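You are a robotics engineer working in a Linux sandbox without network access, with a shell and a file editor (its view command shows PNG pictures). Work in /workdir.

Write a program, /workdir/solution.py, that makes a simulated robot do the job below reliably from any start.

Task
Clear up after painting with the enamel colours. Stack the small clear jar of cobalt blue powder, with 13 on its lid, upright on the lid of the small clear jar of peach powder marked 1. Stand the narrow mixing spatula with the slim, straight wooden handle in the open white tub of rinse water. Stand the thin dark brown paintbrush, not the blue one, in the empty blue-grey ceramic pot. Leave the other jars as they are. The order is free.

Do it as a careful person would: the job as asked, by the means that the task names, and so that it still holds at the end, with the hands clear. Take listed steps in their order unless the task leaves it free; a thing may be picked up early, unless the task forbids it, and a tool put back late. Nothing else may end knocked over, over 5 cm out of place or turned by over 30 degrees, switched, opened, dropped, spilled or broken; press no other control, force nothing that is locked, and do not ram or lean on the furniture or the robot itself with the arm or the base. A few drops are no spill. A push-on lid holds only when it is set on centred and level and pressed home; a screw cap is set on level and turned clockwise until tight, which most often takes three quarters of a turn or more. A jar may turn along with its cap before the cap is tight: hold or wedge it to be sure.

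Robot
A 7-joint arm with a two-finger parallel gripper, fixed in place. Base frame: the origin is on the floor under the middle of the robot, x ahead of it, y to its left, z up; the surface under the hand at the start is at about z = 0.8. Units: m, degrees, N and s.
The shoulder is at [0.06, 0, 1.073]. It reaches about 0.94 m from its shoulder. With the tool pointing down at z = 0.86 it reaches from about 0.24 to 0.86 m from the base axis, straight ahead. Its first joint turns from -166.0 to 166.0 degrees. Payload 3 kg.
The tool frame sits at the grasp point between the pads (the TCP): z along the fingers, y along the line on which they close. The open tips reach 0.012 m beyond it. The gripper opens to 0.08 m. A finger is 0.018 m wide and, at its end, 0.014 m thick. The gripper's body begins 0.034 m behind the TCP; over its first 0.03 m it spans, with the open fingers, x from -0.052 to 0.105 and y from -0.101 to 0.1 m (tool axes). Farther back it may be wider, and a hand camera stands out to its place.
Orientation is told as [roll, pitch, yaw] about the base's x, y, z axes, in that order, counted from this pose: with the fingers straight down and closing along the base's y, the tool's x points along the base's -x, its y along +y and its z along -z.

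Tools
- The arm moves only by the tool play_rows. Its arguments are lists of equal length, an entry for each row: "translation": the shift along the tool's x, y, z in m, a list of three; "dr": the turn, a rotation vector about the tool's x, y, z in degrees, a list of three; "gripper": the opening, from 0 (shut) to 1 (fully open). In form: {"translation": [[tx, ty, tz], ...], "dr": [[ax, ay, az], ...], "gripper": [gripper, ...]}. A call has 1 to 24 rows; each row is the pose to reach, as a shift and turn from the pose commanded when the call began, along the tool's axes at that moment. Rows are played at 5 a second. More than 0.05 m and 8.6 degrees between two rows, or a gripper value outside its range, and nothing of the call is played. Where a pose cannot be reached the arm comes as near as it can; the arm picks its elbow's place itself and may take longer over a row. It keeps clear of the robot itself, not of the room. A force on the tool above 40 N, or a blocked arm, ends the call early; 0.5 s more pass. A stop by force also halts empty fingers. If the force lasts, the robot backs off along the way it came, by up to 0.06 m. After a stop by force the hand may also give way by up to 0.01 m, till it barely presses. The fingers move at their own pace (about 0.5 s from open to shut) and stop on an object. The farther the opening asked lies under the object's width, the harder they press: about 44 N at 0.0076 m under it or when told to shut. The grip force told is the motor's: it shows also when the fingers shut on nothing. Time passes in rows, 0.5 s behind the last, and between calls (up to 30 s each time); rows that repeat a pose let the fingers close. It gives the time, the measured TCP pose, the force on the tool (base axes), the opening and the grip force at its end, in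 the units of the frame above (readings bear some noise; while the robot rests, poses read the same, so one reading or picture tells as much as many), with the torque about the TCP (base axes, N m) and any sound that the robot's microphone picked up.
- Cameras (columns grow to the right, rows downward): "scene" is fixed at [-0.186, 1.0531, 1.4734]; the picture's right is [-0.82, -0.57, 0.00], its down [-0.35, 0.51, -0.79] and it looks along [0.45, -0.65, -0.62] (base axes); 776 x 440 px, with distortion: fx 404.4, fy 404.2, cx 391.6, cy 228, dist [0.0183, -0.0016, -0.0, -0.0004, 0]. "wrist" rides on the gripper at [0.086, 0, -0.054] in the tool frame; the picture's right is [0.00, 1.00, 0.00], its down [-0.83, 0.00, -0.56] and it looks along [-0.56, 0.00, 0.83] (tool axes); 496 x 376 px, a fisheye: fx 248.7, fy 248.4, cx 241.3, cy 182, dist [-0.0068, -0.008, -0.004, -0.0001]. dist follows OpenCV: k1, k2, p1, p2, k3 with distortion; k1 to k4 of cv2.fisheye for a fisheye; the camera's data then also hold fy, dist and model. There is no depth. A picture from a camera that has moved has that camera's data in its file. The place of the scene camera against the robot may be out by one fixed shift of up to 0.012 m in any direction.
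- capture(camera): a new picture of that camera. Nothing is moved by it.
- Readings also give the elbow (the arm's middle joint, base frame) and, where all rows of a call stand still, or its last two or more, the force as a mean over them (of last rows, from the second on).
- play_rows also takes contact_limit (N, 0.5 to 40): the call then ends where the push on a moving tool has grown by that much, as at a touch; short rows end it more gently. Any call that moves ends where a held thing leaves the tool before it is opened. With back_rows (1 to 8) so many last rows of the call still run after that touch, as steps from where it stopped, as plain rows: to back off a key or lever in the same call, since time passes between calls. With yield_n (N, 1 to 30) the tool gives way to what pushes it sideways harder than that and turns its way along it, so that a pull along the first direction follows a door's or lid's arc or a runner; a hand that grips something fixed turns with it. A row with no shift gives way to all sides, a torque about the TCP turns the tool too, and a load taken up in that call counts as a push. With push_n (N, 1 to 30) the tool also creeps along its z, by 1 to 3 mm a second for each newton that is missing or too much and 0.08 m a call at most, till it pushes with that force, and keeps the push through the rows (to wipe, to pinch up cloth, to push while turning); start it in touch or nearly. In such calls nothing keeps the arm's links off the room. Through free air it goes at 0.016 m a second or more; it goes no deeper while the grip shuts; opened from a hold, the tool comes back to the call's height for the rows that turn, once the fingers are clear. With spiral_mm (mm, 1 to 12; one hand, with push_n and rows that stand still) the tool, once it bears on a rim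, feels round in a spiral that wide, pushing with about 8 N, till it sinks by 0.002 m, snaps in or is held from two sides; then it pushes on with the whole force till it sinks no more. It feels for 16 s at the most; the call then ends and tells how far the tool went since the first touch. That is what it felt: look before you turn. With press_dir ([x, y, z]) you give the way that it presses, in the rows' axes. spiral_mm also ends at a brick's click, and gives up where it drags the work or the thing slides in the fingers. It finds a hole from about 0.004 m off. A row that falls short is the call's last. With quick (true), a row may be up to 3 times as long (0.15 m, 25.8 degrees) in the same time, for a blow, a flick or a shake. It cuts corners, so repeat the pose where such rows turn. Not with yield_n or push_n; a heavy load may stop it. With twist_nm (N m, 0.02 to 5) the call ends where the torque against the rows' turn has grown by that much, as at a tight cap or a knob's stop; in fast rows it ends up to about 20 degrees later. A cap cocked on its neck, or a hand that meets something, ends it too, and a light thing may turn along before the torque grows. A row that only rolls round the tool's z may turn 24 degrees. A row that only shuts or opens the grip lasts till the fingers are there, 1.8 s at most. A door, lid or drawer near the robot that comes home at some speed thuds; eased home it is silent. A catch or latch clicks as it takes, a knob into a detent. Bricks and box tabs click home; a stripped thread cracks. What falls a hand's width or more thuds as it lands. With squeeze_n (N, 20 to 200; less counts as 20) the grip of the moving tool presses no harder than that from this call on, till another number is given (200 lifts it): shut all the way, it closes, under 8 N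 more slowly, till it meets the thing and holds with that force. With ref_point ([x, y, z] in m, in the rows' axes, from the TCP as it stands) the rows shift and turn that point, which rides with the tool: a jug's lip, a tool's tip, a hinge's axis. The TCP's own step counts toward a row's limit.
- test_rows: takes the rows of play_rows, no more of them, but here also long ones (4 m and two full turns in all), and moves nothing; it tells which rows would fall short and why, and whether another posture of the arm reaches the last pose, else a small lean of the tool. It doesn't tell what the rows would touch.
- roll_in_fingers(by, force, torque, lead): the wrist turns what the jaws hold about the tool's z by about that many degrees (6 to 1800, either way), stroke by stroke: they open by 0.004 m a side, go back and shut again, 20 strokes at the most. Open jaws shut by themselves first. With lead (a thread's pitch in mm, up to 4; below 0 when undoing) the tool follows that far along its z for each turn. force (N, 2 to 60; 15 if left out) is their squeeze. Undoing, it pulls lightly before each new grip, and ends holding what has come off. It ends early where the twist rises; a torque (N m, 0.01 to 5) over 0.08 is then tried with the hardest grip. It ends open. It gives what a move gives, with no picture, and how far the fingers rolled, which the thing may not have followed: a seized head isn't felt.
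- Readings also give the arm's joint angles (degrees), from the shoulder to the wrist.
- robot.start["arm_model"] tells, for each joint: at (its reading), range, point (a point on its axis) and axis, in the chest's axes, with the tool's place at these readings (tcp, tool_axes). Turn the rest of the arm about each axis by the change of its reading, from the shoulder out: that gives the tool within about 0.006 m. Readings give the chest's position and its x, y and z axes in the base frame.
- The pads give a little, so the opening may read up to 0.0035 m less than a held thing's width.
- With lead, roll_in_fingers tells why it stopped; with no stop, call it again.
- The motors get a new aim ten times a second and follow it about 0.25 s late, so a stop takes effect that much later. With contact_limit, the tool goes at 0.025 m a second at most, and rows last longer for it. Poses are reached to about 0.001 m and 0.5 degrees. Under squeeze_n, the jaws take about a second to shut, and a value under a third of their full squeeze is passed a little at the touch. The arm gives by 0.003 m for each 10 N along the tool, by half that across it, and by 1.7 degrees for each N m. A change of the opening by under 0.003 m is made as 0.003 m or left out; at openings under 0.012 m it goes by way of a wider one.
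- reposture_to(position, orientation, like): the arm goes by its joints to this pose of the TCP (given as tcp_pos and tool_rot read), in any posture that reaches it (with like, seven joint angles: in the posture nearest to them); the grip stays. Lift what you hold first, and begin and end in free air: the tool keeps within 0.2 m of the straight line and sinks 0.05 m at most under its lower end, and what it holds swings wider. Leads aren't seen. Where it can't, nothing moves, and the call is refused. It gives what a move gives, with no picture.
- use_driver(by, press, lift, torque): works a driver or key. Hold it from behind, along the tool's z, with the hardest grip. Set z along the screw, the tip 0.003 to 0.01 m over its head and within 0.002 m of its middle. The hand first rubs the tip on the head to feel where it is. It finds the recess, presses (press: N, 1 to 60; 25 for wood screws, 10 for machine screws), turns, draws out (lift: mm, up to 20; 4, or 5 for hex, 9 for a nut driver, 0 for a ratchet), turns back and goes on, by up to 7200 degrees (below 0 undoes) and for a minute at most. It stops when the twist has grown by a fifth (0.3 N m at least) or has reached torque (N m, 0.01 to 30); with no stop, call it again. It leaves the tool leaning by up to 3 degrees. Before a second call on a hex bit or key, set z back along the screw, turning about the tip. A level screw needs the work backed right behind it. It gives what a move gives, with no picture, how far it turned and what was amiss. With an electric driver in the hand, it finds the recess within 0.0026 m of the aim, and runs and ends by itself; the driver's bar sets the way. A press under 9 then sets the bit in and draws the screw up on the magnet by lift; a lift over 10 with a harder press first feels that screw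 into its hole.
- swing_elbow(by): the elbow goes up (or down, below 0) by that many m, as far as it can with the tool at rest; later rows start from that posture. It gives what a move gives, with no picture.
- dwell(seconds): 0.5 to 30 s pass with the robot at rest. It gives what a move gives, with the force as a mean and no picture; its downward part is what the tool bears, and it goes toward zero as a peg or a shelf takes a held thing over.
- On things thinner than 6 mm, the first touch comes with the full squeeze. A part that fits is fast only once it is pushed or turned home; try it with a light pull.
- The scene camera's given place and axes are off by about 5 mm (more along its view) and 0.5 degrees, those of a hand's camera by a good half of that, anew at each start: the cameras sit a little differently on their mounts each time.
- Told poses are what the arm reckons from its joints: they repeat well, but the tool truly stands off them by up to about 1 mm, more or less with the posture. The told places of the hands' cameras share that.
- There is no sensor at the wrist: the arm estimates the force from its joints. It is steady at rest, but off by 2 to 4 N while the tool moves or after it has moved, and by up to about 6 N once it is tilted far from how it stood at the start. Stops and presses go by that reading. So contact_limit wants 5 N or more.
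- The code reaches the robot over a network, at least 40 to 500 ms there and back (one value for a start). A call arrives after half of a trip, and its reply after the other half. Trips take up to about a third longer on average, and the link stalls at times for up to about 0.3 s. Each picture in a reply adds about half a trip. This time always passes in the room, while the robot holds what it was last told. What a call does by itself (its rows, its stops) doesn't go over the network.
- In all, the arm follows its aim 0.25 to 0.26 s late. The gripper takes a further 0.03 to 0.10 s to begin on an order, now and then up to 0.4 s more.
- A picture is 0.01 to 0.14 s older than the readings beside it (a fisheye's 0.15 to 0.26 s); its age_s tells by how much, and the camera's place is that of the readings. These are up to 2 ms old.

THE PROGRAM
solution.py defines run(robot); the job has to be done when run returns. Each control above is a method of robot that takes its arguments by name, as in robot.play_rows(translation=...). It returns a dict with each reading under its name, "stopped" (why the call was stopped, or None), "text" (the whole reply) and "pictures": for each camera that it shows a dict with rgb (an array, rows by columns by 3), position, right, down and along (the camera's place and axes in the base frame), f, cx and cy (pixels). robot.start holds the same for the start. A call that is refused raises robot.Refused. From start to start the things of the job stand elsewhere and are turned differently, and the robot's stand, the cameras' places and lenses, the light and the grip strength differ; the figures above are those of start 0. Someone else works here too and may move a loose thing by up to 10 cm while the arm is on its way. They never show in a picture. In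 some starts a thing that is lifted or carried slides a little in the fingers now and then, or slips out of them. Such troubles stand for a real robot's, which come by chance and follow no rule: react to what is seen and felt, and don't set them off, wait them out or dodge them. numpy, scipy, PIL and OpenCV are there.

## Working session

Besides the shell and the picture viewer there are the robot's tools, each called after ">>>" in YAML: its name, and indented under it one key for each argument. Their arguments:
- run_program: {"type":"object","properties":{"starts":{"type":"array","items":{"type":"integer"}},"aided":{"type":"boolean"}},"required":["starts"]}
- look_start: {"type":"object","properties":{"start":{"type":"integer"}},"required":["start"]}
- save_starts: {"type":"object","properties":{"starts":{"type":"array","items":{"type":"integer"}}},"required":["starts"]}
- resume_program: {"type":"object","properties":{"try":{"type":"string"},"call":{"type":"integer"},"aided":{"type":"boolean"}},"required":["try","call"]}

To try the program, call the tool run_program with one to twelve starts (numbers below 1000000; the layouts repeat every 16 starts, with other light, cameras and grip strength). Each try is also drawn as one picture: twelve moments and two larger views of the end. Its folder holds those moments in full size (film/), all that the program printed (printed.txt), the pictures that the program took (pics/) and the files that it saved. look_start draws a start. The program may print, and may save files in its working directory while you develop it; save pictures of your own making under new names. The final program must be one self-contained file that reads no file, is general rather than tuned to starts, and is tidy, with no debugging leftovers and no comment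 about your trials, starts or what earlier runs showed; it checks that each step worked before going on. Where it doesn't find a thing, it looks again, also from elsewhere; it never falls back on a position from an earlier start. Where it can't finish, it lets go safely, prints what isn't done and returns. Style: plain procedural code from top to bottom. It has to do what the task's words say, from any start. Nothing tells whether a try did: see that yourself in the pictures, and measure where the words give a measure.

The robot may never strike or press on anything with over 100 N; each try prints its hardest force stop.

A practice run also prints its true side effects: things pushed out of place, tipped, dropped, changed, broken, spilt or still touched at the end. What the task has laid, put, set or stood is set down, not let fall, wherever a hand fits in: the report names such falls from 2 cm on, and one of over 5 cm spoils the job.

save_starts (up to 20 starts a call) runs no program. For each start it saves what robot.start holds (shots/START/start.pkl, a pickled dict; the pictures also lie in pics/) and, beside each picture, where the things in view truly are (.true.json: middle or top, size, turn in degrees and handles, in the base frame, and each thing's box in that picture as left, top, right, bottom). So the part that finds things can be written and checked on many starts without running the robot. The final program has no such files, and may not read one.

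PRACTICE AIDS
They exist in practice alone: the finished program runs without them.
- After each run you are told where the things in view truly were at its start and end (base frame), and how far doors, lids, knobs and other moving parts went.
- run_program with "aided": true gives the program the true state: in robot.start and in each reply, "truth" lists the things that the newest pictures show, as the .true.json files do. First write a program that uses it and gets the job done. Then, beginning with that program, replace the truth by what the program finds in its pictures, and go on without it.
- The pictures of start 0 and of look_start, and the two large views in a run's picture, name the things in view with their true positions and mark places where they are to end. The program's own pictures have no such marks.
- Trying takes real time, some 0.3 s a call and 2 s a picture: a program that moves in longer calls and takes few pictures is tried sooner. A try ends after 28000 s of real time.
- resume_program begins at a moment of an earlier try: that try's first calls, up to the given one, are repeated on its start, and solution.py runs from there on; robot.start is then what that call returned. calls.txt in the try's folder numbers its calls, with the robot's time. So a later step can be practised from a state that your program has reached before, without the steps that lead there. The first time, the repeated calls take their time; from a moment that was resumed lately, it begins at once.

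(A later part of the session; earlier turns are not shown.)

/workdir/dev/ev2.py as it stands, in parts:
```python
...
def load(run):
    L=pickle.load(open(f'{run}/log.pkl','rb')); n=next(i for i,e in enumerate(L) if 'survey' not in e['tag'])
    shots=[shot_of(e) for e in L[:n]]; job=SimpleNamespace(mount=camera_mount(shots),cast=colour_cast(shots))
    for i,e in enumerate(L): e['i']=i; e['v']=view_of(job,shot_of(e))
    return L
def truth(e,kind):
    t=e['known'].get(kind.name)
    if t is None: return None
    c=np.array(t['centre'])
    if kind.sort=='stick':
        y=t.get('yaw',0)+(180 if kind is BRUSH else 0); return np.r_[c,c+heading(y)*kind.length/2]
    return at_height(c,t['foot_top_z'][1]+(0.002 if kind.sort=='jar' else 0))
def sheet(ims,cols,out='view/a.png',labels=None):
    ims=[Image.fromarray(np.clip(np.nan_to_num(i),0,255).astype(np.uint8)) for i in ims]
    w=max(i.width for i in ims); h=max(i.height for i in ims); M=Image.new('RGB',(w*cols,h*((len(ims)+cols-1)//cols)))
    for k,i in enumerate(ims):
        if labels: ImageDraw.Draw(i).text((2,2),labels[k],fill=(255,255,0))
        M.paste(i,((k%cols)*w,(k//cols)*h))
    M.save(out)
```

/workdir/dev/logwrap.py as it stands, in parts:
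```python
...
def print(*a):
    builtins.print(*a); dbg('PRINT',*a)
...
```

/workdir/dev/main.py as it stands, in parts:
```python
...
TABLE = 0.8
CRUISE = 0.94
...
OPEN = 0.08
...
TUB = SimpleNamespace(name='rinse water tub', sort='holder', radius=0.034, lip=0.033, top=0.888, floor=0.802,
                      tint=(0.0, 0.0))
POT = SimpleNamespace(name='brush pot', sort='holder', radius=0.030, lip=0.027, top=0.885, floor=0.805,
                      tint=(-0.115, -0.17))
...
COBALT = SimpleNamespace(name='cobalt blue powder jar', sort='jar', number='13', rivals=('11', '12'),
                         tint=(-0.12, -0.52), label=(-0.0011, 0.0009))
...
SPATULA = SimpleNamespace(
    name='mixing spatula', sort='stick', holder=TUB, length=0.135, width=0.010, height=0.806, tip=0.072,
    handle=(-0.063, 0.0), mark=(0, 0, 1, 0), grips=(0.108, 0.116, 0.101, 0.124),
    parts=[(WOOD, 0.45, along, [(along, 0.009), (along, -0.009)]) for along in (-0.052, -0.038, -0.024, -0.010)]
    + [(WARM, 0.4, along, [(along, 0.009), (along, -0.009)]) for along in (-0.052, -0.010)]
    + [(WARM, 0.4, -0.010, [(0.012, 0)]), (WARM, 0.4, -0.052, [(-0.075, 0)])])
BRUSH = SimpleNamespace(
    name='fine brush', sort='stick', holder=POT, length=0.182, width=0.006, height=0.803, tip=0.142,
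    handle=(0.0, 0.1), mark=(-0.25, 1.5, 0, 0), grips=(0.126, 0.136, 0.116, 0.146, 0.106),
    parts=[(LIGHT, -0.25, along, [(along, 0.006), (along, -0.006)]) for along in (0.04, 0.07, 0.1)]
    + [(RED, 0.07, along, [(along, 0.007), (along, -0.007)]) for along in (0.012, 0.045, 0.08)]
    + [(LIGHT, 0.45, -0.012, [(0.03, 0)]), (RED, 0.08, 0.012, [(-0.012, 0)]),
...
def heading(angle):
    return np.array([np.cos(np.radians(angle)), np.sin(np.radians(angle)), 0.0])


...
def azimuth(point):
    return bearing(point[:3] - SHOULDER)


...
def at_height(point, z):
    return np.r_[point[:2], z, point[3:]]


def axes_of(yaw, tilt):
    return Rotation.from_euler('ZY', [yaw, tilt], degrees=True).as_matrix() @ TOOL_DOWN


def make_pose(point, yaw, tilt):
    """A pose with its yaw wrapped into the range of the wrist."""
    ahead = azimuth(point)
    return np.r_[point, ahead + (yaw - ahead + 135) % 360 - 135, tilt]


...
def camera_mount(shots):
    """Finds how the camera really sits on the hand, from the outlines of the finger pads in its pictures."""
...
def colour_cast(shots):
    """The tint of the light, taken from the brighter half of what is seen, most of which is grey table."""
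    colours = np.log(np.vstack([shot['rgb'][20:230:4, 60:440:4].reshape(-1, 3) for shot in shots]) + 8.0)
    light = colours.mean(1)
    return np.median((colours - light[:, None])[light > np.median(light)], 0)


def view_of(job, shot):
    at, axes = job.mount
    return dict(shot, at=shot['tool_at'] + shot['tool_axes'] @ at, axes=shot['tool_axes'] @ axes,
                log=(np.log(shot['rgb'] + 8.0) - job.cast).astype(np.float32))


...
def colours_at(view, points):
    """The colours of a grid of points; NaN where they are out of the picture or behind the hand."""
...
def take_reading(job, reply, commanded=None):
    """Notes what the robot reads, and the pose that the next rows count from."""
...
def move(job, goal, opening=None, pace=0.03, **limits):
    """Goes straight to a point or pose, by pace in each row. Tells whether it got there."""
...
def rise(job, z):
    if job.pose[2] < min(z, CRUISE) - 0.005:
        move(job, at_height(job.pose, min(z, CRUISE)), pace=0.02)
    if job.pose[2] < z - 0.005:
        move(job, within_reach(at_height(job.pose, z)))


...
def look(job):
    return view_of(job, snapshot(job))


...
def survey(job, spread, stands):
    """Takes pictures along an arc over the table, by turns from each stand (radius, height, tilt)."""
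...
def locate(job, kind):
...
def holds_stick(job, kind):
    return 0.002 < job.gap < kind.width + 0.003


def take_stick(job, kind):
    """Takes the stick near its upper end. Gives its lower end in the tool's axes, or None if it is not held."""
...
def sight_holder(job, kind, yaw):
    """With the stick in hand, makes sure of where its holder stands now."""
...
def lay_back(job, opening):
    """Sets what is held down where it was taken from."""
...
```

View /workdir/view/a.png

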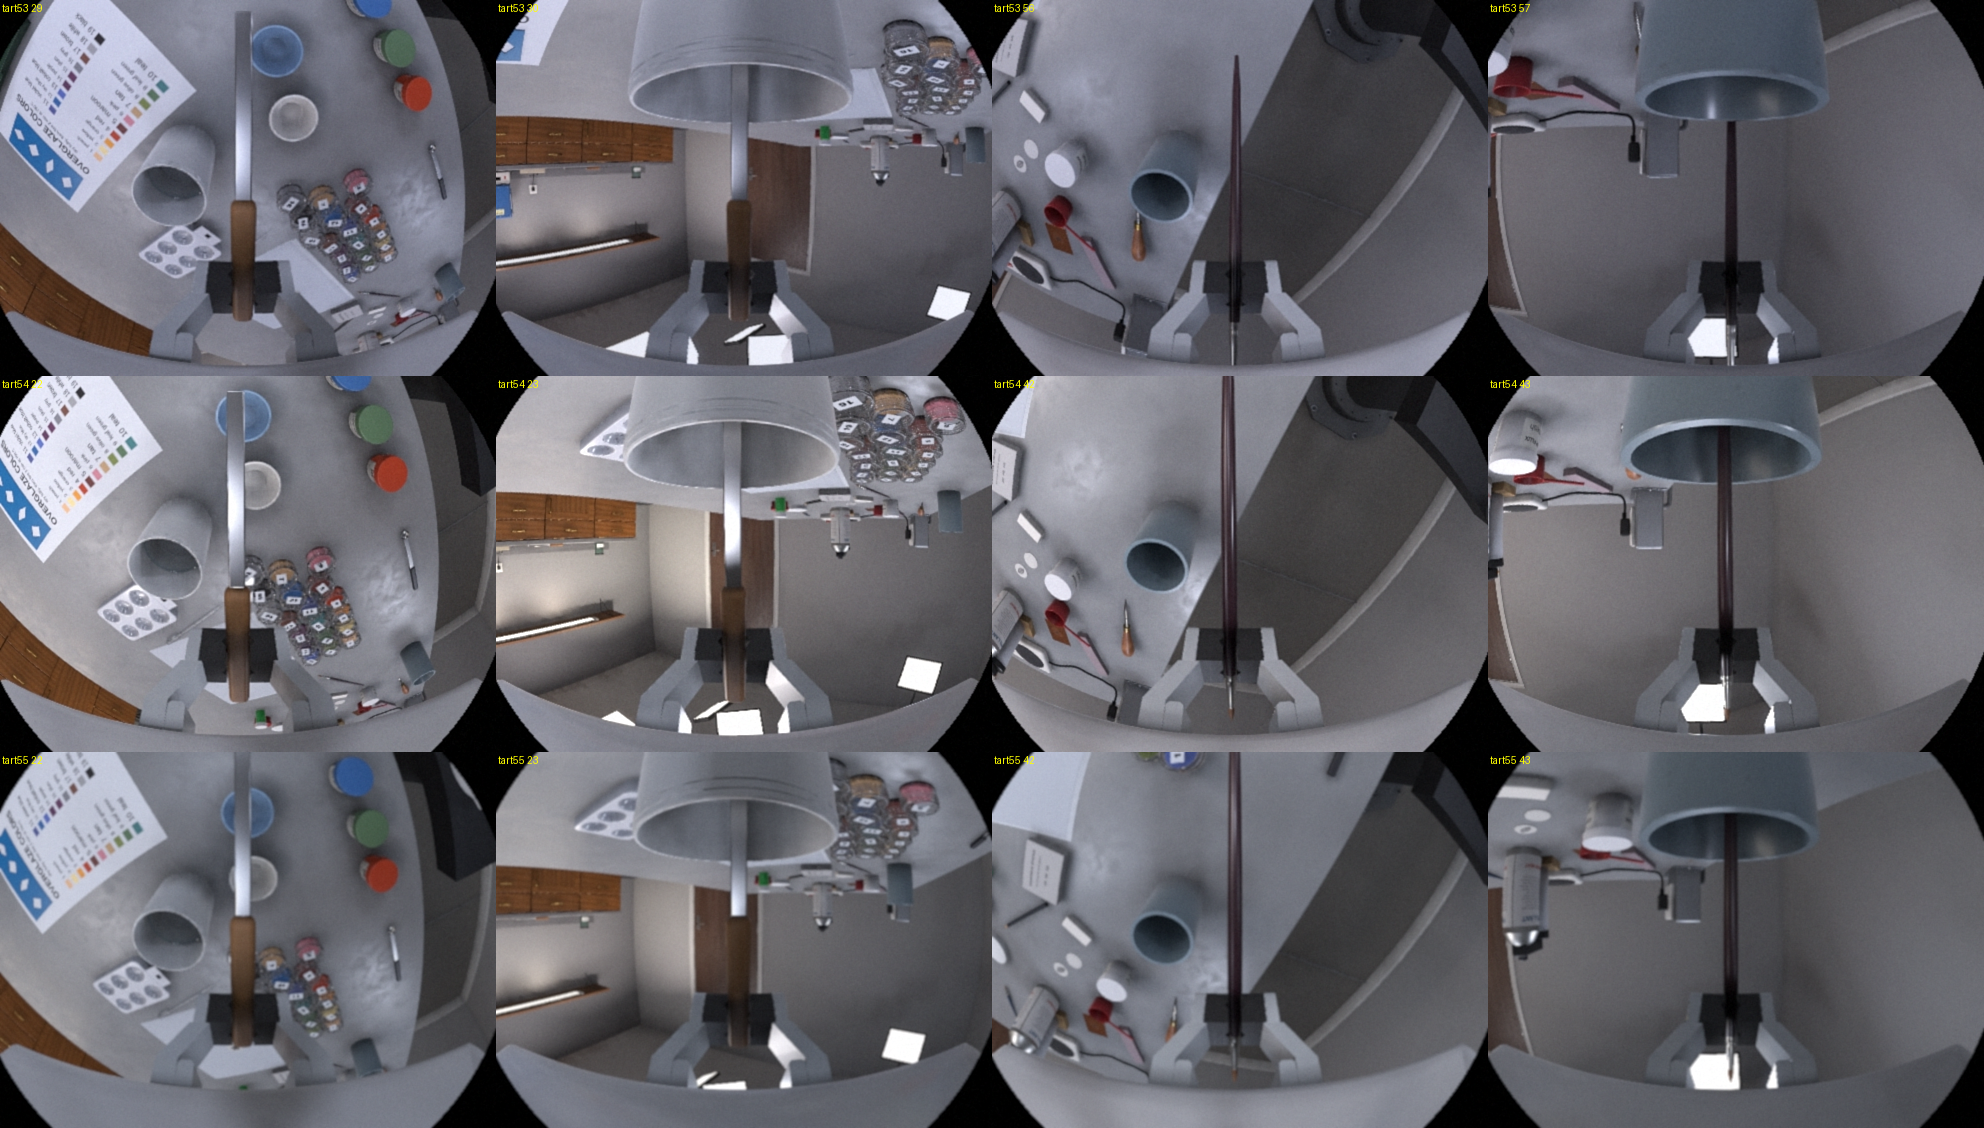

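```bash
cd /workdir && awk '/^ *(10[5-9]|1[12][0-9]|13[0-6])\.[0-9] /{p=1} /^ *13[7-9]\.[0-9] /{p=0} p' runs/010_start54/log.txt | cut -c1-170 | grep -v '^   pic' | head -60; sed -n 1,5p runs/010_start53/calls.txt | cut -c1-300; grep -h "held" runs/010_start5[0-6]/log.txt | awk '{print $2,$3}' | sort | uniq -c
```

```text
 106.2 play_ stand_stick:705/take_stick:635 p[0.4518 0.375 0.8141] r[-0 15 77.] g0.0260/0 f[-2 0 3.] q[ 43 29  2 118 -12 47 -22.]
   !! stopped in row 10: the force on the tool changed by as much as was asked; the commanded pose now lies on the row's line, as far along as the tool got ["stopped in r
 107.2 play_ stand_stick:705/take_stick:640 p[0.4517 0.375 0.8141] r[-0 15 77.] g0.0260/0 f[-2 0 2.] q[ 43 29  2 118 -12 47 -22.]
 108.5 play_ stand_stick:705/take_stick:641/shut:469 p[0.4517 0.375 0.8141] r[-0 15 77.] g0.0092/25 f[-2 1 2.] q[ 43 29  2 118 -12 47 -22.]
      held mixing spatula [25.8 -1.1 17.5] yaw -103.0 tilt 0 [0.8, 0.808]
 109.5 play_ stand_stick:705/take_stick:641/shut:470 p[0.4517 0.375 0.8141] r[-0 15 77.] g0.0092/24 f[-2 1 2.] q[ 43 29  2 118 -12 47 -22.]
      held mixing spatula [25.8 -1.1 17.5] yaw -103.0 tilt 0 [0.8, 0.808]
 110.5 play_ stand_stick:705/take_stick:641/shut:471 p[0.4517 0.375 0.8141] r[-0 15 77.] g0.0092/24 f[-2 1 2.] q[ 43 29  2 118 -12 47 -22.]
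      held mixing spatula [25.8 -1.1 17.5] yaw -103.0 tilt 0 [0.8, 0.808]
 112.1 play_ stand_stick:705/take_stick:648 p[0.4518 0.3749 0.8394] r[-0 15 77.] g0.0092/25 f[-0 -1 -1.] q[ 43 26  3 118 -12 50 -22.]
      held mixing spatula [25.9  0.  17.8] yaw -103.0 tilt 0 [0.825, 0.833]
 114.1 play_ stand_stick:705/take_stick:649 p[0.4515 0.3752 0.94 ] r[-0 15 77.] g0.0092/24 f[-3 0 1.] q[ 42 15  4 117 -10 62 -25.]
      held mixing spatula [26.2 -0.4 17.5] yaw -103.0 tilt 0 [0.926, 0.934]
    >> take_stick ['mixing spatula'] [0.0952 0.     0.0348]
 118.3 play_ stand_stick:709/insert_stick:670/sight_holder:658 p[ 0.568 -0.0086 1.0001] r[-0 0 59.] g0.0092/25 f[-1 1 2.] q[ 16 -2 -17 132 -1 50 -60.]
      held mixing spatula [25.9 -0.1 17.1] yaw -120.0 tilt 15 [0.961, 1.004]
      held mixing spatula [25.9 -0.1 18.1] yaw -120.0 tilt 15 [0.961, 1.004]
      ring 0.130 0.76
      FIND rinse water tub [ 0.646 -0.007  0.888] err [-0.  0.  0.]
    >> look_again ['rinse water tub'] True
    >> sight_holder ['mixing spatula'] True
 121.1 play_ stand_stick:709/insert_stick:680 p[0.6518 0.0044 1.0128] r[ -0 -60 60.] g0.0092/25 f[-2 -2 2.] q[  8  10 -20 126  81  59 -127.]
      held mixing spatula [26.5 -0.2 17.7] yaw -119.0 tilt 75 [0.915, 1.048]
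 124.1 play_ stand_stick:709/insert_stick:680 p[0.6505 0.0018 0.9581] r[ -0 -60 60.] g0.0092/25 f[-2 -0 4.] q[ 10  16 -23 126  86  60 -134.]
      held mixing spatula [26.4 -0.1 18.4] yaw -120.0 tilt 75 [0.86, 0.993]
      held mixing spatula [26.4 -0.1 18.4] yaw -120.0 tilt 75 [0.86, 0.993]
      ring 0.008 0.62
 126.9 play_ stand_stick:709/insert_stick:682 p[ 0.6485 -0.0018 0.9135] r[ -0 -60 60.] g0.0092/25 f[-1 1 3.] q[  8  22 -22 125  90  62 -139.]
      held mixing spatula [26.1 -0.3 17.8] yaw -120.0 tilt 75 [0.816, 0.948]
 129.8 play_ stand_stick:709/insert_stick:683 p[ 0.6484 -0.0013 0.8985] r[ -0 -60 60.] g0.0092/25 f[ 1 -0 3.] q[  8  23 -21 124  91  62 -140.]
   !! stopped in row 11: the force on the tool changed by as much as was asked; the commanded pose now lies on the row's line, as far along as the tool got ["stopped in r
      held mixing spatula [26.5  0.2 17.1] yaw -121.0 tilt 75 [0.801, 0.933]
    >> insert_stick ['mixing spatula'] True
 130.8 play_ stand_stick:710 p[ 0.6483 -0.0014 0.8997] r[ -0 -60 60.] g0.0092/25 f[ 1 -1 2.] q[  8  23 -21 124  91  62 -140.]
      held mixing spatula [26.6  0.1 17.3] yaw -121.0 tilt 75 [0.802, 0.934]
 132.8 play_ stand_stick:711 p[ 0.6488 -0.0018 0.9011] r[ -0 -60 60.] g0.0403/0 f[-0 -2 7.] q[  8  23 -21 124  91  62 -140.]
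      MOVED mixing spatula [0.649, 0.0, 0.868] -121.0 -> [0.643, 0.003, 0.858] -119.0 56
      MOVED rinse water tub [0.646, -0.007, 0.844] -6.0 -> [0.641, -0.004, 0.844] -4.0 0
 134.4 play_ stand_stick:712 p[ 0.6258 -0.0386 0.9452] r[ -0 -60 60.] g0.0401/0 f[-1 -2 2.] q[  6  16 -24 128  84  64 -137.]
 136.5 play_ stand_stick:713 p[ 0.6263 -0.0385 1.0501] r[ 0 -20 59.] g0.0401/0 f[0 0 3.] q[ 17  2 -25 123 25 51 -82.]
1 4.0 s reposture_to
2 5.0 s play_rows
3 5.1 s capture
4 6.6 s reposture_to
5 7.6 s play_rows
     49 cobalt blue
    102 fine brush
     91 mixing spatula
      1 stopped in
```

```bash
cd /workdir && python3 - <<'EOF'
import pickle,numpy as np
L=pickle.load(open('runs/010_start53/log.pkl','rb'))
for i in (29,56):
    e=L[i]; print(e['tag']); print([t for t in e['truth'] if t['name'] in('mixing spatula','fine brush')])
    print({k:v for k,v in e['pic'].items() if k!='rgb'})
EOF
cat start0/pics/000_wrist.json | head -40 | tr -d ' \n'; ls shots | head -30 | tr '\n' ' '
```

```text
stand_stick:709/insert_stick:670/sight_holder:661/look_again:586
[{'name': 'mixing spatula', 'centre': [0.625, -0.112, 0.977], 'size': [0.135, 0.01, 0.008], 'yaw': -128.0, 'tilt': 17, 'foot_top_z': [0.954, 1.001]}, {'name': 'fine brush', 'centre': [0.635, 0.436, 0.803], 'size': [0.182, 0.006, 0.006], 'yaw': -63.0, 'tilt': 9, 'foot_top_z': [0.798, 0.807]}]
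{'position': array([ 0.5925, -0.152 ,  1.054 ]), 'right': array([-0.7839,  0.6208, -0.0012]), 'down': array([0.5113, 0.6468, 0.5659]), 'along': array([ 0.3522,  0.4431, -0.8244]), 'f': 248.7, 'cx': 241.3, 'cy': 182.0, 'fy': 248.4, 'dist': array([-0.0068, -0.008 , -0.004 , -0.0001]), 'model': 'fisheye', 'age_s': 0.216}
stand_stick:709/insert_stick:670/sight_holder:661/look_again:586
[{'name': 'mixing spatula', 'centre': [0.723, -0.089, 0.858], 'size': [0.135, 0.01, 0.008], 'yaw': -127.0, 'tilt': 55, 'foot_top_z': [0.8, 0.916]}, {'name': 'fine brush', 'centre': [0.417, 0.442, 0.966], 'size': [0.182, 0.006, 0.006], 'yaw': 111.0, 'tilt': 46, 'foot_top_z': [0.899, 1.034]}]
{'position': array([0.4455, 0.3759, 1.0547]), 'right': array([-0.9253, -0.3791,  0.0019]), 'down': array([-0.3129,  0.7665,  0.5609]), 'along': array([-0.2141,  0.5184, -0.8279]), 'f': 248.7, 'cx': 241.3, 'cy': 182.0, 'fy': 248.4, 'dist': array([-0.0068, -0.008 , -0.004 , -0.0001]), 'model': 'fisheye', 'age_s': 0.217}
{"position":[0.3678,0.1818,1.2535],"right":[-0.0021,1.0,-0.0001],"down":[0.8267,0.0018,0.5627],"along":[0.5627,0.0011,-0.8267],"f":248.7,"cx":241.3,"cy":182.0,"fy":248.4,"dist":[-0.0068,-0.008,-0.004,-0.0001],"model":"fisheye","age_s":0.237}0 1 10 11 12 13 14 15 2 3 4 5 6 7 8 9 
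```

```bash
cd /workdir && cat > dev/mkheld.py <<'EOF'
from ev2 import *
import os
os.makedirs('dev/held',exist_ok=True)
for run in sys.argv[1:]:
    out=f'dev/held/{os.path.basename(run)}.pkl'
    if os.path.exists(out): continue
    L=load(run); D=[]
    for e in L:
        s=e['state']
        if not(s['finger_gap']<0.013 and s['grasp_force']>10): continue
        v=e['v']
        for kind in (SPATULA,BRUSH):
            t=[x for x in e['truth'] or [] if x['name']==kind.name]
            if not t: continue
            t=t[0]; c=v['tool_axes'].T@(np.array(t['centre'])-v['tool_at'])
            if np.linalg.norm(c)>0.08: continue
            hand=np.degrees(np.arctan2(v['tool_axes'][2,0],-v['tool_axes'][2,2]))
            ext=t['foot_top_z'][1]-t['foot_top_z'][0]; th=t['size'][2]
            el=t['tilt'] if t['tilt']>50 else np.degrees(np.arcsin(ext/np.hypot(kind.length,th))-np.arctan2(th,kind.length))
            theta=el+hand
            tip=c+kind.length/2*np.array([np.cos(np.radians(theta)),0,np.sin(np.radians(theta))])
            D.append(dict(run=run,i=e['i'],tag=e['tag'],kind=kind.name,v=v,theta=theta,tip=tip,top=truth(e,kind.holder),hand=hand))
            print(run,e['i'],kind.name,round(theta,1),np.round(tip*1000,1),round(hand))
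    pickle.dump(D,open(out,'wb'))
EOF
timeout 550 python3 dev/mkheld.py runs/009_* runs/010_*
```

```text
runs/009_start47 23 mixing spatula 15.0 [97.3  0.1 36.8] 0
runs/009_start47 24 mixing spatula 15.1 [97.6  0.3 37.7] -60
runs/009_start47 65 fine brush 16.1 [117.8   0.3  45.7] 0
runs/009_start47 66 fine brush 16.1 [1.178e+02 1.000e-01 4.650e+01] -60
runs/009_start48 22 mixing spatula 15.6 [98.5 -0.  39.1] 0
runs/009_start48 23 mixing spatula 16.2 [98.3 -0.  40.8] -60
runs/009_start48 52 fine brush 16.1 [119.2   0.   45.3] 0
runs/009_start48 53 fine brush 16.0 [119.4  -0.   45.5] -60
runs/009_start57 25 mixing spatula 17.3 [105.3   0.3  43.5] 0
runs/009_start57 26 mixing spatula 18.0 [106.2   0.   45.8] -60
runs/009_start57 70 fine brush 16.8 [ 1.166e+02 -1.000e-01  4.620e+01] 0
runs/009_start57 71 fine brush 16.2 [117.2  -0.4  45.1] -60
runs/010_start49 22 mixing spatula 15.2 [ 1.058e+02 -1.000e-01  3.950e+01] 0
runs/010_start49 23 mixing spatula 15.3 [105.8  -0.3  38.8] -60
runs/010_start49 42 fine brush 16.0 [118.8  -0.4  45.5] 0
runs/010_start49 43 fine brush 16.2 [119.3  -0.3  45.2] -60
runs/010_start50 22 mixing spatula 14.7 [ 1.071e+02 -1.000e-01  3.850e+01] 0
runs/010_start50 23 mixing spatula 15.0 [106.9  -0.3  38.1] -60
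runs/010_start50 42 fine brush 15.6 [118.9  -0.3  44.4] 0
runs/010_start50 43 fine brush 15.9 [118.6  -0.4  44.5] -60
runs/010_start51 30 mixing spatula 14.9 [99.5  0.6 37.8] 0
runs/010_start51 31 mixing spatula 15.2 [99.2 -0.2 37.9] -60
runs/010_start51 50 fine brush 15.8 [120.   -0.6  44.8] 0
runs/010_start51 51 fine brush 16.2 [120.4  -0.7  46.2] -60
runs/010_start52 22 mixing spatula 16.8 [107.6  -0.2  43.2] 0
runs/010_start52 23 mixing spatula 16.7 [ 1.068e+02 -1.000e-01  4.330e+01] -60
runs/010_start52 43 fine brush 15.9 [119.8   0.5  44.7] 0
runs/010_start52 44 fine brush 16.2 [ 1.188e+02 -1.000e-01  4.500e+01] -60
runs/010_start53 29 mixing spatula 16.7 [98.7 -0.7 41.9] 0
runs/010_start53 30 mixing spatula 17.1 [99.1 -0.2 41.7] -60
runs/010_start53 56 fine brush 46.1 [76.7 -0.1 99.5] 0
runs/010_start53 57 fine brush 46.0 [75.  -0.1 98.3] -60
runs/010_start54 22 mixing spatula 15.1 [91.1 -0.1 35.7] 0
runs/010_start54 23 mixing spatula 15.2 [91.5 -0.1 36.1] -60
runs/010_start54 42 fine brush 17.8 [116.1  -0.8  48.4] 0
runs/010_start54 43 fine brush 17.8 [116.   -0.6  48.2] -60
runs/010_start55 22 mixing spatula 15.7 [106.3  -0.   40.7] 0
runs/010_start55 23 mixing spatula 15.8 [106.4   0.2  40.8] -60
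runs/010_start55 42 fine brush 16.1 [119.1  -0.2  45. ] 0
runs/010_start55 43 fine brush 15.9 [ 1.193e+02 -1.000e-01  4.470e+01] -60
runs/010_start56 22 mixing spatula 14.9 [107.1   0.2  39.1] 0
runs/010_start56 23 mixing spatula 15.0 [107.1  -0.3  39.5] -60
runs/010_start56 42 fine brush 16.1 [120.    0.   46.2] 0
runs/010_start56 43 fine brush 16.3 [120.3   0.4  46.4] -60
```

```bash
cd /workdir && cat > dev/collect_held.py <<'EOF'

_plan=plan_stick_grip
_TILT=[15]
def plan_stick_grip(job,kind,view):
    pose,opening=_plan(job,kind,view); pose[4]=_TILT[0]; pose[2]=TABLE+0.0155; return pose,opening
def insert_stick_demo(job,kind,held,turn):
    holder=kind.holder; theta=job.origin[4]
    yaw=azimuth(job.places[holder.name])+turn
    rise(job,1.02)
    if not sight_holder(job,kind,yaw): return
    top=job.places[holder.name]
    def end_at(z,back,tilt): return make_pose(at_height(top,z)-back*heading(yaw)-axes_of(yaw,tilt)@held,yaw,tilt)
    move(job,end_at(holder.top+0.03,-0.03,-60),pace=0.02); look(job)
    t=theta-75
    for back in (0.005,-0.045,0.052):
        move(job,end_at(holder.top+0.025,back,t),pace=0.02); look(job)
        move(job,end_at(holder.top-0.025,back,t),pace=0.005,contact_limit=6); look(job)
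        move(job,end_at(holder.top+0.025,back,t),pace=0.02)
def run(robot):
    job = SimpleNamespace(robot=robot, pose=np.zeros(5), opening=OPEN, places={}, tall={},
                          blocked={kind.name: 0 for kind in (SPATULA, COBALT, BRUSH)})
    take_reading(job, robot.start)
    scene = robot.start['pictures']['scene']
    watched = scene['position'] + scene['along'] * (TABLE - scene['position'][2]) / scene['along'][2]
    job.aim = np.clip(azimuth(watched), -45, 45)
    shots = survey(job, 60, [(0.60, 1.10, 0), (0.47, 1.12, 20)])
    job.mount, job.cast = camera_mount(shots), colour_cast(shots)
    job.views = [view_of(job, shot) for shot in shots]
    locate(job, POT); locate(job, TUB)
    k=int(robot.start['pictures']['scene']['rgb'].sum())%5
    for kind in (SPATULA,BRUSH):
        for tilt in (21+k,29+k,37+k):
            _TILT[0]=tilt
            for _ in range(3):
                if locate(job,kind) is None: break
                held=take_stick(job,kind)
                if held is not None:
                    insert_stick_demo(job,kind,held,60)
                    if holds_stick(job,kind): lay_back(job,kind.width+0.005)
                rise(job,CRUISE); move(job,job.pose,OPEN)
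                if held is not None: break
EOF
cat dev/main.py dev/collect_held.py dev/logwrap.py dev/logwrap2.py > solution.py && python3 -c "import solution"
```

```text
(no output)
```

>>> run_program:
  starts: [58,59,60,61]
  aided: true

```text
start 58: the program ran to its end; ended at 668 s after 356 calls; force stops 0; side effects: none; picture: runs/011_start58/film.png
truly, at the start (base frame, m): cobalt blue powder jar middle [0.247, 0.688, 0.809], turned -45.0 degrees; jar lid middle [0.195, 0.629, 0.815], turned -45.0 degrees; mixing spatula middle [0.194, 0.557, 0.804], turned 126.0 degrees; rinse water tub middle [0.516, 0.492, 0.844], turned -103.0 degrees; fine brush middle [0.105, 0.793, 0.803], turned -18.0 degrees; brush pot middle [0.087, 0.667, 0.842], turned 137.0 degrees; red paint pot lid middle [0.301, 0.357, 0.827], turned -45.0 degrees; leaf green paint pot lid middle [0.34, 0.317, 0.827], turned -45.0 degrees; red paint pot middle [0.301, 0.357, 0.815], turned -45.0 degrees; leaf green paint pot middle [0.34, 0.317, 0.815], turned -45.0 degrees; jar lid middle [0.326, 0.491, 0.815], turned -45.0 degrees; sky blue paint pot lid middle [0.38, 0.278, 0.827], turned -45.0 degrees; jar lid middle [0.31, 0.526, 0.815], turned -45.0 degrees; pink powder jar middle [0.326, 0.491, 0.809], turned -45.0 degrees; jar lid middle [0.367, 0.521, 0.815], turned -45.0 degrees; sky blue paint pot middle [0.38, 0.278, 0.815], turned -45.0 degrees
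truly, at the end (base frame, m): cobalt blue powder jar middle [0.247, 0.688, 0.809], turned -45.0 degrees; jar lid middle [0.195, 0.629, 0.815], turned -45.0 degrees; mixing spatula middle [0.242, 0.47, 0.804], turned 126.0 degrees; rinse water tub middle [0.516, 0.492, 0.844], turned -103.0 degrees; fine brush middle [0.103, 0.787, 0.803], turned -9.0 degrees; brush pot middle [0.087, 0.667, 0.842], turned 137.0 degrees; graphite box lid middle [0.172, 0.858, 0.809], turned -51.0 degrees; jar lid middle [0.247, 0.688, 0.815], turned -45.0 degrees; eraser middle [0.073, 0.868, 0.805], turned 17.0 degrees; jar lid middle [0.223, 0.656, 0.815], turned -45.0 degrees; olive green powder jar middle [0.223, 0.656, 0.809], turned -45.0 degrees; peach powder jar middle [0.195, 0.629, 0.809], turned -45.0 degrees; jar lid middle [0.272, 0.659, 0.815], turned -45.0 degrees; purple powder jar middle [0.272, 0.659, 0.809], turned -45.0 degrees; jar lid middle [0.249, 0.628, 0.815], turned -45.0 degrees; clear flux jar lid middle [-0.018, 0.852, 0.839], turned -45.0 degrees
truly, parts that move: timer dial turns from 0 (shut) to 300 (open) degrees: 0 at the start, 0 to 0 on the way, 0 at the end; timer start key slides from 0 (shut) to 2 (open) mm: -0 at the start, -0 to -0 on the way, -0 at the end; scale power key slides from 0 (shut) to 2 (open) mm: -0 at the start, -0 to -0 on the way, -0 at the end; scale tare key slides from 0 (shut) to 2 (open) mm: -0 at the start, -0 to -0 on the way, -0 at the end

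start 59: the program ran to its end; ended at 652 s after 345 calls; force stops 0; side effects: none; picture: runs/011_start59/film.png
truly, at the start (base frame, m): cobalt blue powder jar middle [0.247, 0.689, 0.809], turned -45.0 degrees; jar lid middle [0.195, 0.629, 0.815], turned -45.0 degrees; mixing spatula middle [0.343, 0.392, 0.804], turned -39.0 degrees; rinse water tub middle [0.5, 0.506, 0.844], turned -163.0 degrees; fine brush middle [0.105, 0.793, 0.803], turned -18.0 degrees; brush pot middle [0.035, 0.624, 0.842], turned -124.0 degrees; powder spoon middle [0.176, 0.461, 0.803], turned -41.0 degrees
truly, at the end (base frame, m): cobalt blue powder jar middle [0.247, 0.689, 0.809], turned -45.0 degrees; jar lid middle [0.195, 0.629, 0.815], turned -45.0 degrees; mixing spatula middle [0.347, 0.389, 0.804], turned -36.0 degrees; rinse water tub middle [0.5, 0.506, 0.844], turned -163.0 degrees; fine brush middle [0.11, 0.792, 0.803], turned -18.0 degrees; brush pot middle [0.035, 0.624, 0.842], turned -124.0 degrees; graphite box lid middle [0.171, 0.858, 0.809], turned -51.0 degrees; eraser middle [0.072, 0.868, 0.805], turned 17.0 degrees; jar lid middle [0.247, 0.689, 0.815], turned -45.0 degrees; jar lid middle [0.222, 0.656, 0.815], turned -45.0 degrees; clear flux jar lid middle [-0.018, 0.852, 0.839], turned -45.0 degrees; olive green powder jar middle [0.222, 0.656, 0.809], turned -45.0 degrees; peach powder jar middle [0.195, 0.629, 0.809], turned -45.0 degrees; clear flux jar middle [-0.018, 0.852, 0.821], turned -45.0 degrees; jar lid middle [0.272, 0.66, 0.815], turned -45.0 degrees; purple powder jar middle [0.272, 0.66, 0.809], turned -45.0 degrees
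truly, parts that move: timer dial turns from 0 (shut) to 300 (open) degrees: 0 at the start, 0 to 0 on the way, 0 at the end; timer start key slides from 0 (shut) to 2 (open) mm: -0 at the start, -0 to -0 on the way, -0 at the end; scale power key slides from 0 (shut) to 2 (open) mm: -0 at the start, -0 to -0 on the way, -0 at the end; scale tare key slides from 0 (shut) to 2 (open) mm: -0 at the start, -0 to -0 on the way, -0 at the end

start 60: the program ran to its end; ended at 662 s after 347 calls; force stops 0; side effects: none; picture: runs/011_start60/film.png
truly, at the start (base frame, m): cobalt blue powder jar middle [0.561, 0.362, 0.809], turned -90.0 degrees; jar lid middle [0.483, 0.357, 0.815], turned -90.0 degrees; mixing spatula middle [0.387, 0.367, 0.804], turned -30.0 degrees; rinse water tub middle [0.597, 0.027, 0.844], turned 44.0 degrees; fine brush middle [0.535, 0.536, 0.803], turned -63.0 degrees; brush pot middle [0.417, 0.541, 0.842], turned -68.0 degrees; red paint pot lid middle [0.365, 0.09, 0.827], turned -90.0 degrees; leaf green paint pot lid middle [0.365, 0.034, 0.827], turned -90.0 degrees; red paint pot middle [0.365, 0.09, 0.815], turned -90.0 degrees; sky blue paint pot lid middle [0.365, -0.022, 0.827], turned -90.0 degrees; leaf green paint pot middle [0.365, 0.034, 0.815], turned -90.0 degrees; jar lid middle [0.478, 0.166, 0.815], turned -90.0 degrees; sky blue paint pot middle [0.365, -0.022, 0.815], turned -90.0 degrees; white mixing dish middle [0.5, 0.04, 0.81], turned -90.0 degrees; pink powder jar middle [0.478, 0.166, 0.809], turned -90.0 degrees; jar lid middle [0.527, 0.159, 0.815], turned -90.0 degrees
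truly, at the end (base frame, m): cobalt blue powder jar middle [0.561, 0.362, 0.809], turned -90.0 degrees; jar lid middle [0.483, 0.357, 0.815], turned -90.0 degrees; mixing spatula middle [0.383, 0.363, 0.804], turned -38.0 degrees; rinse water tub middle [0.597, 0.027, 0.844], turned 44.0 degrees; fine brush middle [0.537, 0.537, 0.803], turned -63.0 degrees; brush pot middle [0.417, 0.541, 0.842], turned -68.0 degrees; graphite box lid middle [0.628, 0.535, 0.809], turned -96.0 degrees; eraser middle [0.565, 0.612, 0.805], turned -28.0 degrees; jar lid middle [0.561, 0.362, 0.815], turned -90.0 degrees; jar lid middle [0.521, 0.357, 0.815], turned -90.0 degrees; clear flux jar lid middle [0.49, 0.665, 0.839], turned -90.0 degrees; olive green powder jar middle [0.521, 0.357, 0.809], turned -90.0 degrees; clear flux jar middle [0.49, 0.665, 0.821], turned -90.0 degrees; peach powder jar middle [0.483, 0.357, 0.809], turned -90.0 degrees; jar lid middle [0.559, 0.324, 0.815], turned -90.0 degrees; graphite pencil middle [0.684, 0.636, 0.804], turned 38.0 degrees
truly, parts that move: pencil tin lid turns from 0 (shut) to 110 (open) degrees: -0 at the start, -0 to -0 on the way, -0 at the end; scale tare key slides from 0 (shut) to 2 (open) mm: -0 at the start, -0 to -0 on the way, -0 at the end; scale power key slides from 0 (shut) to 2 (open) mm: -0 at the start, -0 to -0 on the way, -0 at the end; sprayer button slides from 0 (shut) to 4 (open) mm: -0 at the start, -0 to -0 on the way, -0 at the end

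start 61: the program ran to its end; ended at 756 s after 350 calls; force stops 0; side effects: none; picture: runs/011_start61/film.png
truly, at the start (base frame, m): jar lid middle [0.16, 0.594, 0.815], turned -45.0 degrees; mixing spatula middle [0.329, 0.335, 0.804], turned 139.0 degrees; rinse water tub middle [0.56, 0.509, 0.844], turned -26.0 degrees; fine brush middle [0.07, 0.757, 0.803], turned -18.0 degrees; brush pot middle [0.001, 0.524, 0.842], turned 131.0 degrees; powder spoon middle [0.14, 0.425, 0.803], turned -41.0 degrees
truly, at the end (base frame, m): cobalt blue powder jar middle [0.212, 0.653, 0.809], turned -45.0 degrees; jar lid middle [0.16, 0.594, 0.815], turned -45.0 degrees; mixing spatula middle [0.329, 0.335, 0.804], turned 139.0 degrees; rinse water tub middle [0.56, 0.509, 0.844], turned -26.0 degrees; fine brush middle [0.071, 0.76, 0.803], turned -18.0 degrees; brush pot middle [0.001, 0.524, 0.842], turned 131.0 degrees; graphite box lid middle [0.136, 0.822, 0.809], turned -51.0 degrees; eraser middle [0.037, 0.832, 0.805], turned 17.0 degrees; jar lid middle [0.212, 0.653, 0.815], turned -45.0 degrees; jar lid middle [0.187, 0.621, 0.815], turned -45.0 degrees; clear flux jar lid middle [-0.053, 0.817, 0.839], turned -45.0 degrees; olive green powder jar middle [0.187, 0.621, 0.809], turned -45.0 degrees; clear flux jar middle [-0.053, 0.817, 0.821], turned -45.0 degrees; peach powder jar middle [0.16, 0.594, 0.809], turned -45.0 degrees; jar lid middle [0.237, 0.624, 0.815], turned -45.0 degrees; graphite pencil middle [0.104, 0.934, 0.804], turned 83.0 degrees
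truly, parts that move: timer dial turns from 0 (shut) to 300 (open) degrees: 0 at the start, 0 to 0 on the way, 0 at the end; timer start key slides from 0 (shut) to 2 (open) mm: -0 at the start, -0 to -0 on the way, -0 at the end; scale power key slides from 0 (shut) to 2 (open) mm: -0 at the start, -0 to -0 on the way, -0 at the end; scale tare key slides from 0 (shut) to 2 (open) mm: -0 at the start, -0 to -0 on the way, -0 at the end; pencil tin lid turns from 0 (shut) to 110 (open) degrees: -0 at the start, -0 to -0 on the way, -0 at the end; pipette bulb slides from 0 (shut) to 3 (open) mm: -0 at the start, -0 to -0 on the way, -0 at the end
```

```bash
cd /workdir && timeout 550 python3 dev/mkheld.py runs/011_* | awk 'NR%8==1'; python3 dev/summ.py runs/011_* | cut -c1-170; cat > dev/heldprof.py <<'EOF'
from ev2 import *
D=[d for f in sorted(glob.glob('dev/held/*.pkl')) for d in pickle.load(open(f,'rb'))]
ims=[];lab=[]
for name in ('mixing spatula','fine brush'):
    E=[d for d in D if d['kind']==name]
    E=[E[i] for i in np.linspace(0,len(E)-1,12).astype(int)]
    for d in E:
        v=d['v']; th=np.radians(d['theta']); ax=np.array([np.cos(th),0,np.sin(th)])
        t=np.arange(-0.02,0.11,0.00025); y=np.arange(-0.01,0.0101,0.00025)
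        P=d['tip']-t[:,None,None]*ax+y[None,:,None]*np.array([0,1,0])
        c=colours_at(v,v['tool_at']+P@v['tool_axes'].T)
        ims.append(np.exp(c)*1.3); lab.append('%d'%d['theta'])
sheet(ims,24,labels=lab)
EOF
python3 dev/heldprof.py
```

```text
runs/011_start58 22 mixing spatula 22.2 [92.7  0.3 48.7] 0
runs/011_start58 35 mixing spatula 30.2 [86.1  0.2 62. ] 0
runs/011_start58 63 fine brush 22.7 [130.   -0.3  66.2] 0
runs/011_start58 76 fine brush 30.5 [ 1.193e+02 -1.000e-01  8.360e+01] 0
runs/011_start58 89 fine brush 38.7 [1.061e+02 1.000e-01 1.002e+02] 0
runs/011_start59 22 mixing spatula 21.1 [109.5   1.2  53.4] 0
runs/011_start59 35 mixing spatula 28.8 [86.7  1.2 60.7] 0
runs/011_start59 48 mixing spatula 37.5 [77.8 -0.2 73.6] 0
runs/011_start59 61 fine brush 23.8 [111.5   0.5  61.9] 0
runs/011_start59 74 fine brush 31.3 [101.2   0.6  75.1] 0
runs/011_start59 87 fine brush 38.2 [91.1  0.5 86.6] 0
runs/011_start60 22 mixing spatula 21.0 [94.3 -0.2 46.8] 0
runs/011_start60 35 mixing spatula 29.3 [94.   0.7 64.3] 0
runs/011_start60 48 mixing spatula 37.1 [77.3 -0.7 72.4] 0
runs/011_start60 61 fine brush 21.7 [113.7   0.5  56.4] 0
runs/011_start60 74 fine brush 30.1 [103.9   0.2  72.7] 0
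runs/011_start60 87 fine brush 38.0 [92.6  0.1 86.8] 0
runs/011_start61 22 mixing spatula 23.5 [92.3  1.4 52.8] 0
runs/011_start61 35 mixing spatula 31.2 [85.1  1.1 65.3] 0
runs/011_start61 48 mixing spatula 39.6 [74.3  0.6 75.8] 0
runs/011_start61 61 fine brush 24.4 [1.11e+02 1.00e-01 6.28e+01] 0
runs/011_start61 74 fine brush 32.8 [100.6   0.5  78.6] 0
runs/011_start61 87 fine brush 40.3 [88.5  0.3 90.8] 0
== runs/011_start58
   >> lay_back [] None @176.3 lay_back:698
   slide mixing spatula [-1.6 -0.3  5.4] @214.5 take_stick:641/shut:469
   slide mixing spatula [-2.7  0.9 -1. ] @228.4 tick_demo:885/sight_holder:658
   slide mixing spatula [ 3.  -0.6  0.8] @266.4 lay_back:696
   >> lay_back [] None @270.4 lay_back:698
   MOVED mixing spatula [0.196, 0.558, 0.804] 125.0 -> [0.242, 0.47, 0.804] 126.0 0 @298.6 take_stick:628
   FIND mixing spatula None err None 0.29 @298.6 take_stick:628
   >> look_again ['mixing spatula'] False @298.6 take_stick:628
   >> take_stick ['mixing spatula'] None @298.6 take_stick:628
   MOVED red paint pot lid [0.301, 0.357, 0.827] -45.0 -> [0.303, 0.355, 0.827] -46.0 0 @333.0 take_stick:635
   MOVED red paint pot [0.301, 0.357, 0.815] -45.0 -> [0.303, 0.355, 0.815] -46.0 0 @333.0 take_stick:635
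   >> take_stick ['mixing spatula'] None @333.0 take_stick:635
   >> take_stick ['mixing spatula'] None @364.0 take_stick:635
   slide fine brush [-2.8  1.1  1. ] @445.8 insert_stick_demo:891
   slide fine brush [ 3.6 -1.1 -1.3] @470.2 lay_back:693
   >> lay_back [] None @482.9 lay_back:698
   slide fine brush [-5.6 -0.6  6.6] @518.0 take_stick:641/shut:469
   >> lay_back [] None @573.2 lay_back:698
   slide fine brush [-5.4  0.1  5.7] @608.8 take_stick:641/shut:469
   >> lay_back [] None @664.4 lay_back:698
   t 668.1 cpu 91.522577407 scores [0.92, 0.93, 0.93, 0.93, 0.92, 0.93, 0.93, 0.93, 0.92, 0.93, 0.93, 0.29, 0.9, 0.92, 0.92, 0.85, 0.92, 0.92, 0.92, 0.93, 0.82, 0.92, 0.8
== runs/011_start59
   slide mixing spatula [-0.8 -0.4  3.6] @160.0 lay_back:693
   >> lay_back [] None @171.1 lay_back:698
   slide mixing spatula [-17.8  -0.1  -4.6] @205.3 take_stick:641/shut:469
   >> lay_back [] None @253.9 lay_back:698
   slide mixing spatula [-3.  -0.7  4.5] @288.9 take_stick:641/shut:469
   >> lay_back [] None @338.0 lay_back:698
   slide fine brush [-2.6  0.6  1.7] @419.6 insert_stick_demo:888
   >> lay_back [] None @459.8 lay_back:698
   slide fine brush [-1.7 -0.9  2.5] @502.2 take_stick:649
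   slide fine brush [-3.   1.4 -0.5] @509.2 tick_demo:885/sight_holder:658
   >> lay_back [] None @553.4 lay_back:698
   slide fine brush [-0.7 -1.   3.3] @589.9 take_stick:641/shut:469
   slide fine brush [-2.9  1.2  0. ] @607.4 insert_stick_demo:888
   >> lay_back [] None @648.0 lay_back:698
   t 652.0 cpu 82.640984863 scores [0.92, 0.92, 0.93, 0.93, 0.92, 0.91, 0.93, 0.93, 0.92, 0.92, 0.93, 0.84, 0.9, 0.94, 0.86, 0.89, 0.88, 0.95, 0.94, 0.94, 0.93, 0.94, 0.9
== runs/011_start60
   >> lay_back [] None @173.4 lay_back:698
   slide mixing spatula [ 4.5 -0.2  8.7] @207.7 take_stick:641/shut:469
   >> lay_back [] None @261.7 lay_back:698
   slide mixing spatula [-12.  -1.   0.] @295.9 take_stick:641/shut:469
   >> lay_back [] None @348.9 lay_back:698
   >> lay_back [] None @470.5 lay_back:698
   slide fine brush [-3.7 -0.8  4.4] @506.5 take_stick:641/shut:469
   >> lay_back [] None @564.2 lay_back:698
   slide fine brush [-4.7  0.7  2.8] @600.4 take_stick:641/shut:469
   >> lay_back [] None @658.1 lay_back:698
   t 662.0 cpu 82.67132263299999 scores [0.92, 0.93, 0.93, 0.93, 0.92, 0.93, 0.93, 0.93, 0.92, 0.93, 0.93, 0.93, 0.9, 0.94, 0.88, 0.89, 0.9, 0.9, 0.91, 0.88, 0.9, 0.92, 0
== runs/011_start61
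   >> lay_back [] None @202.4 lay_back:698
   slide mixing spatula [-3.4 -0.2  4.4] @241.5 take_stick:641/shut:469
   >> lay_back [] None @303.7 lay_back:698
   slide mixing spatula [-3.8  0.6  3.9] @343.3 take_stick:641/shut:469
   >> lay_back [] None @405.6 lay_back:698
   >> lay_back [] None @538.6 lay_back:698
   slide fine brush [-3.8 -0.1  3.7] @579.3 take_stick:641/shut:469
   >> lay_back [] None @644.1 lay_back:698
   slide fine brush [-4.3 -0.1  2.8] @685.0 take_stick:641/shut:469
   >> lay_back [] None @751.3 lay_back:698
   t 755.5 cpu 85.279325878 scores [0.92, 0.92, 0.93, 0.93, 0.93, 0.92, 0.93, 0.93, 0.92, 0.92, 0.93, 0.72, 0.93, 0.9, 0.9, 0.95, 0.93, 0.91, 0.92, 0.76, 0.93, 0.93, 0.83
```

View /workdir/view/a.png

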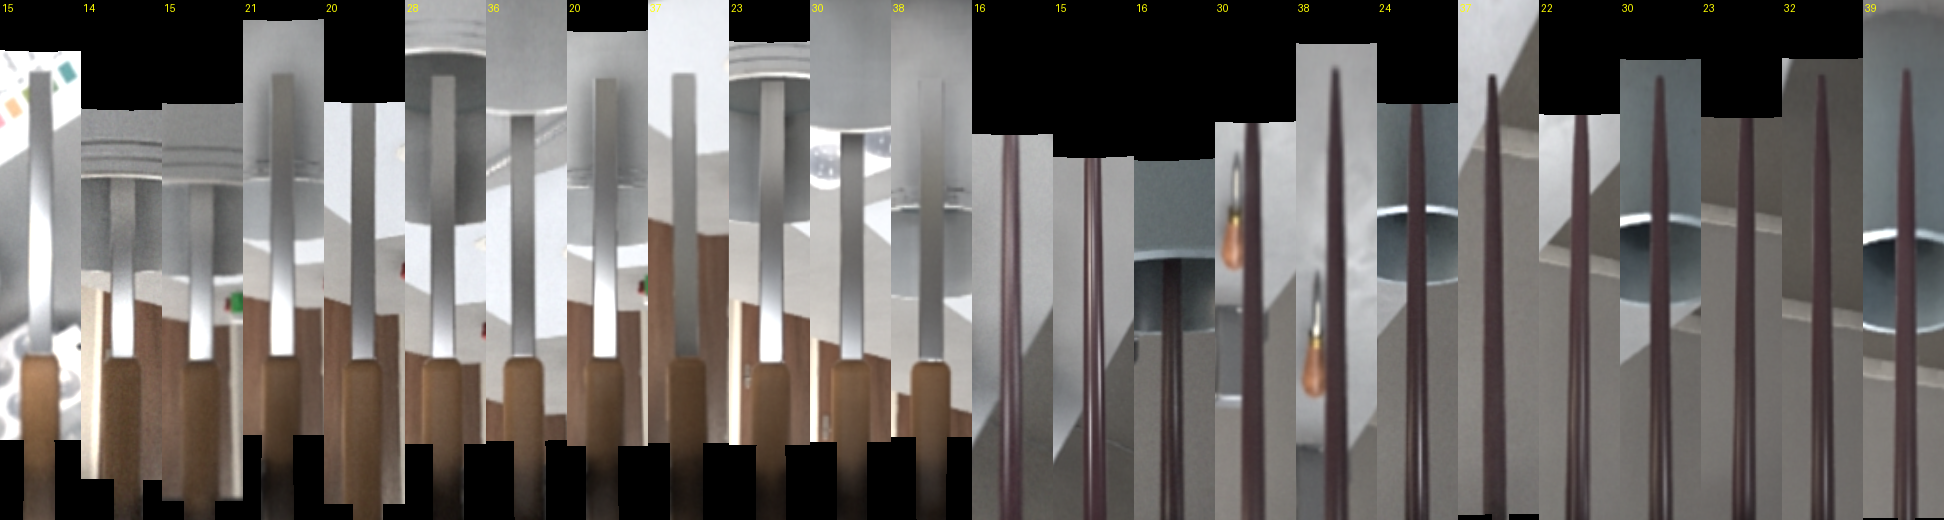

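```bash
cd /workdir && cat > dev/heldprof2.py <<'EOF'
from ev2 import *
D=[d for f in sorted(glob.glob('dev/held/*.pkl')) for d in pickle.load(open(f,'rb'))]
t=np.arange(0.002,0.11,0.006); y=np.arange(-0.01,0.0101,0.0001)
for name in ('mixing spatula','fine brush'):
  for lo,hi in ((0,19),(19,27),(27,35),(35,50)):
    W=[]
    for d in D:
        if d['kind']!=name or not lo<d['theta']<hi: continue
        v=d['v']; th=np.radians(d['theta']); ax=np.array([np.cos(th),0,np.sin(th)])
        P=d['tip']-t[:,None,None]*ax+y[None,:,None]*np.array([0,1,0])
        c=colours_at(v,v['tool_at']+P@v['tool_axes'].T)
        g=np.linalg.norm(ndimage.gaussian_filter1d(c,3,axis=1,order=1),axis=-1)
        g=np.nan_to_num(g); w=[]
        for row in g:
            if row.max()==0: w.append(np.nan); continue
            S=np.minimum(row[:,None],row[None,:]); i,j=np.indices(S.shape); S[(j-i<10)|(j-i>110)|(abs(i+j-200)>40)]=0
            a,b=np.unravel_index(S.argmax(),S.shape); a=a-6+row[a-6:a+7].argmax(); b=b-6+row[b-6:b+7].argmax(); w.append((b-a)*0.1)
        W.append(w)
    print(name,lo,len(W),np.round(np.nanmedian(W,0),1))
print(np.round(t*1000))
EOF
python3 dev/heldprof2.py 2>/dev/null
```

```text
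(no output)
```

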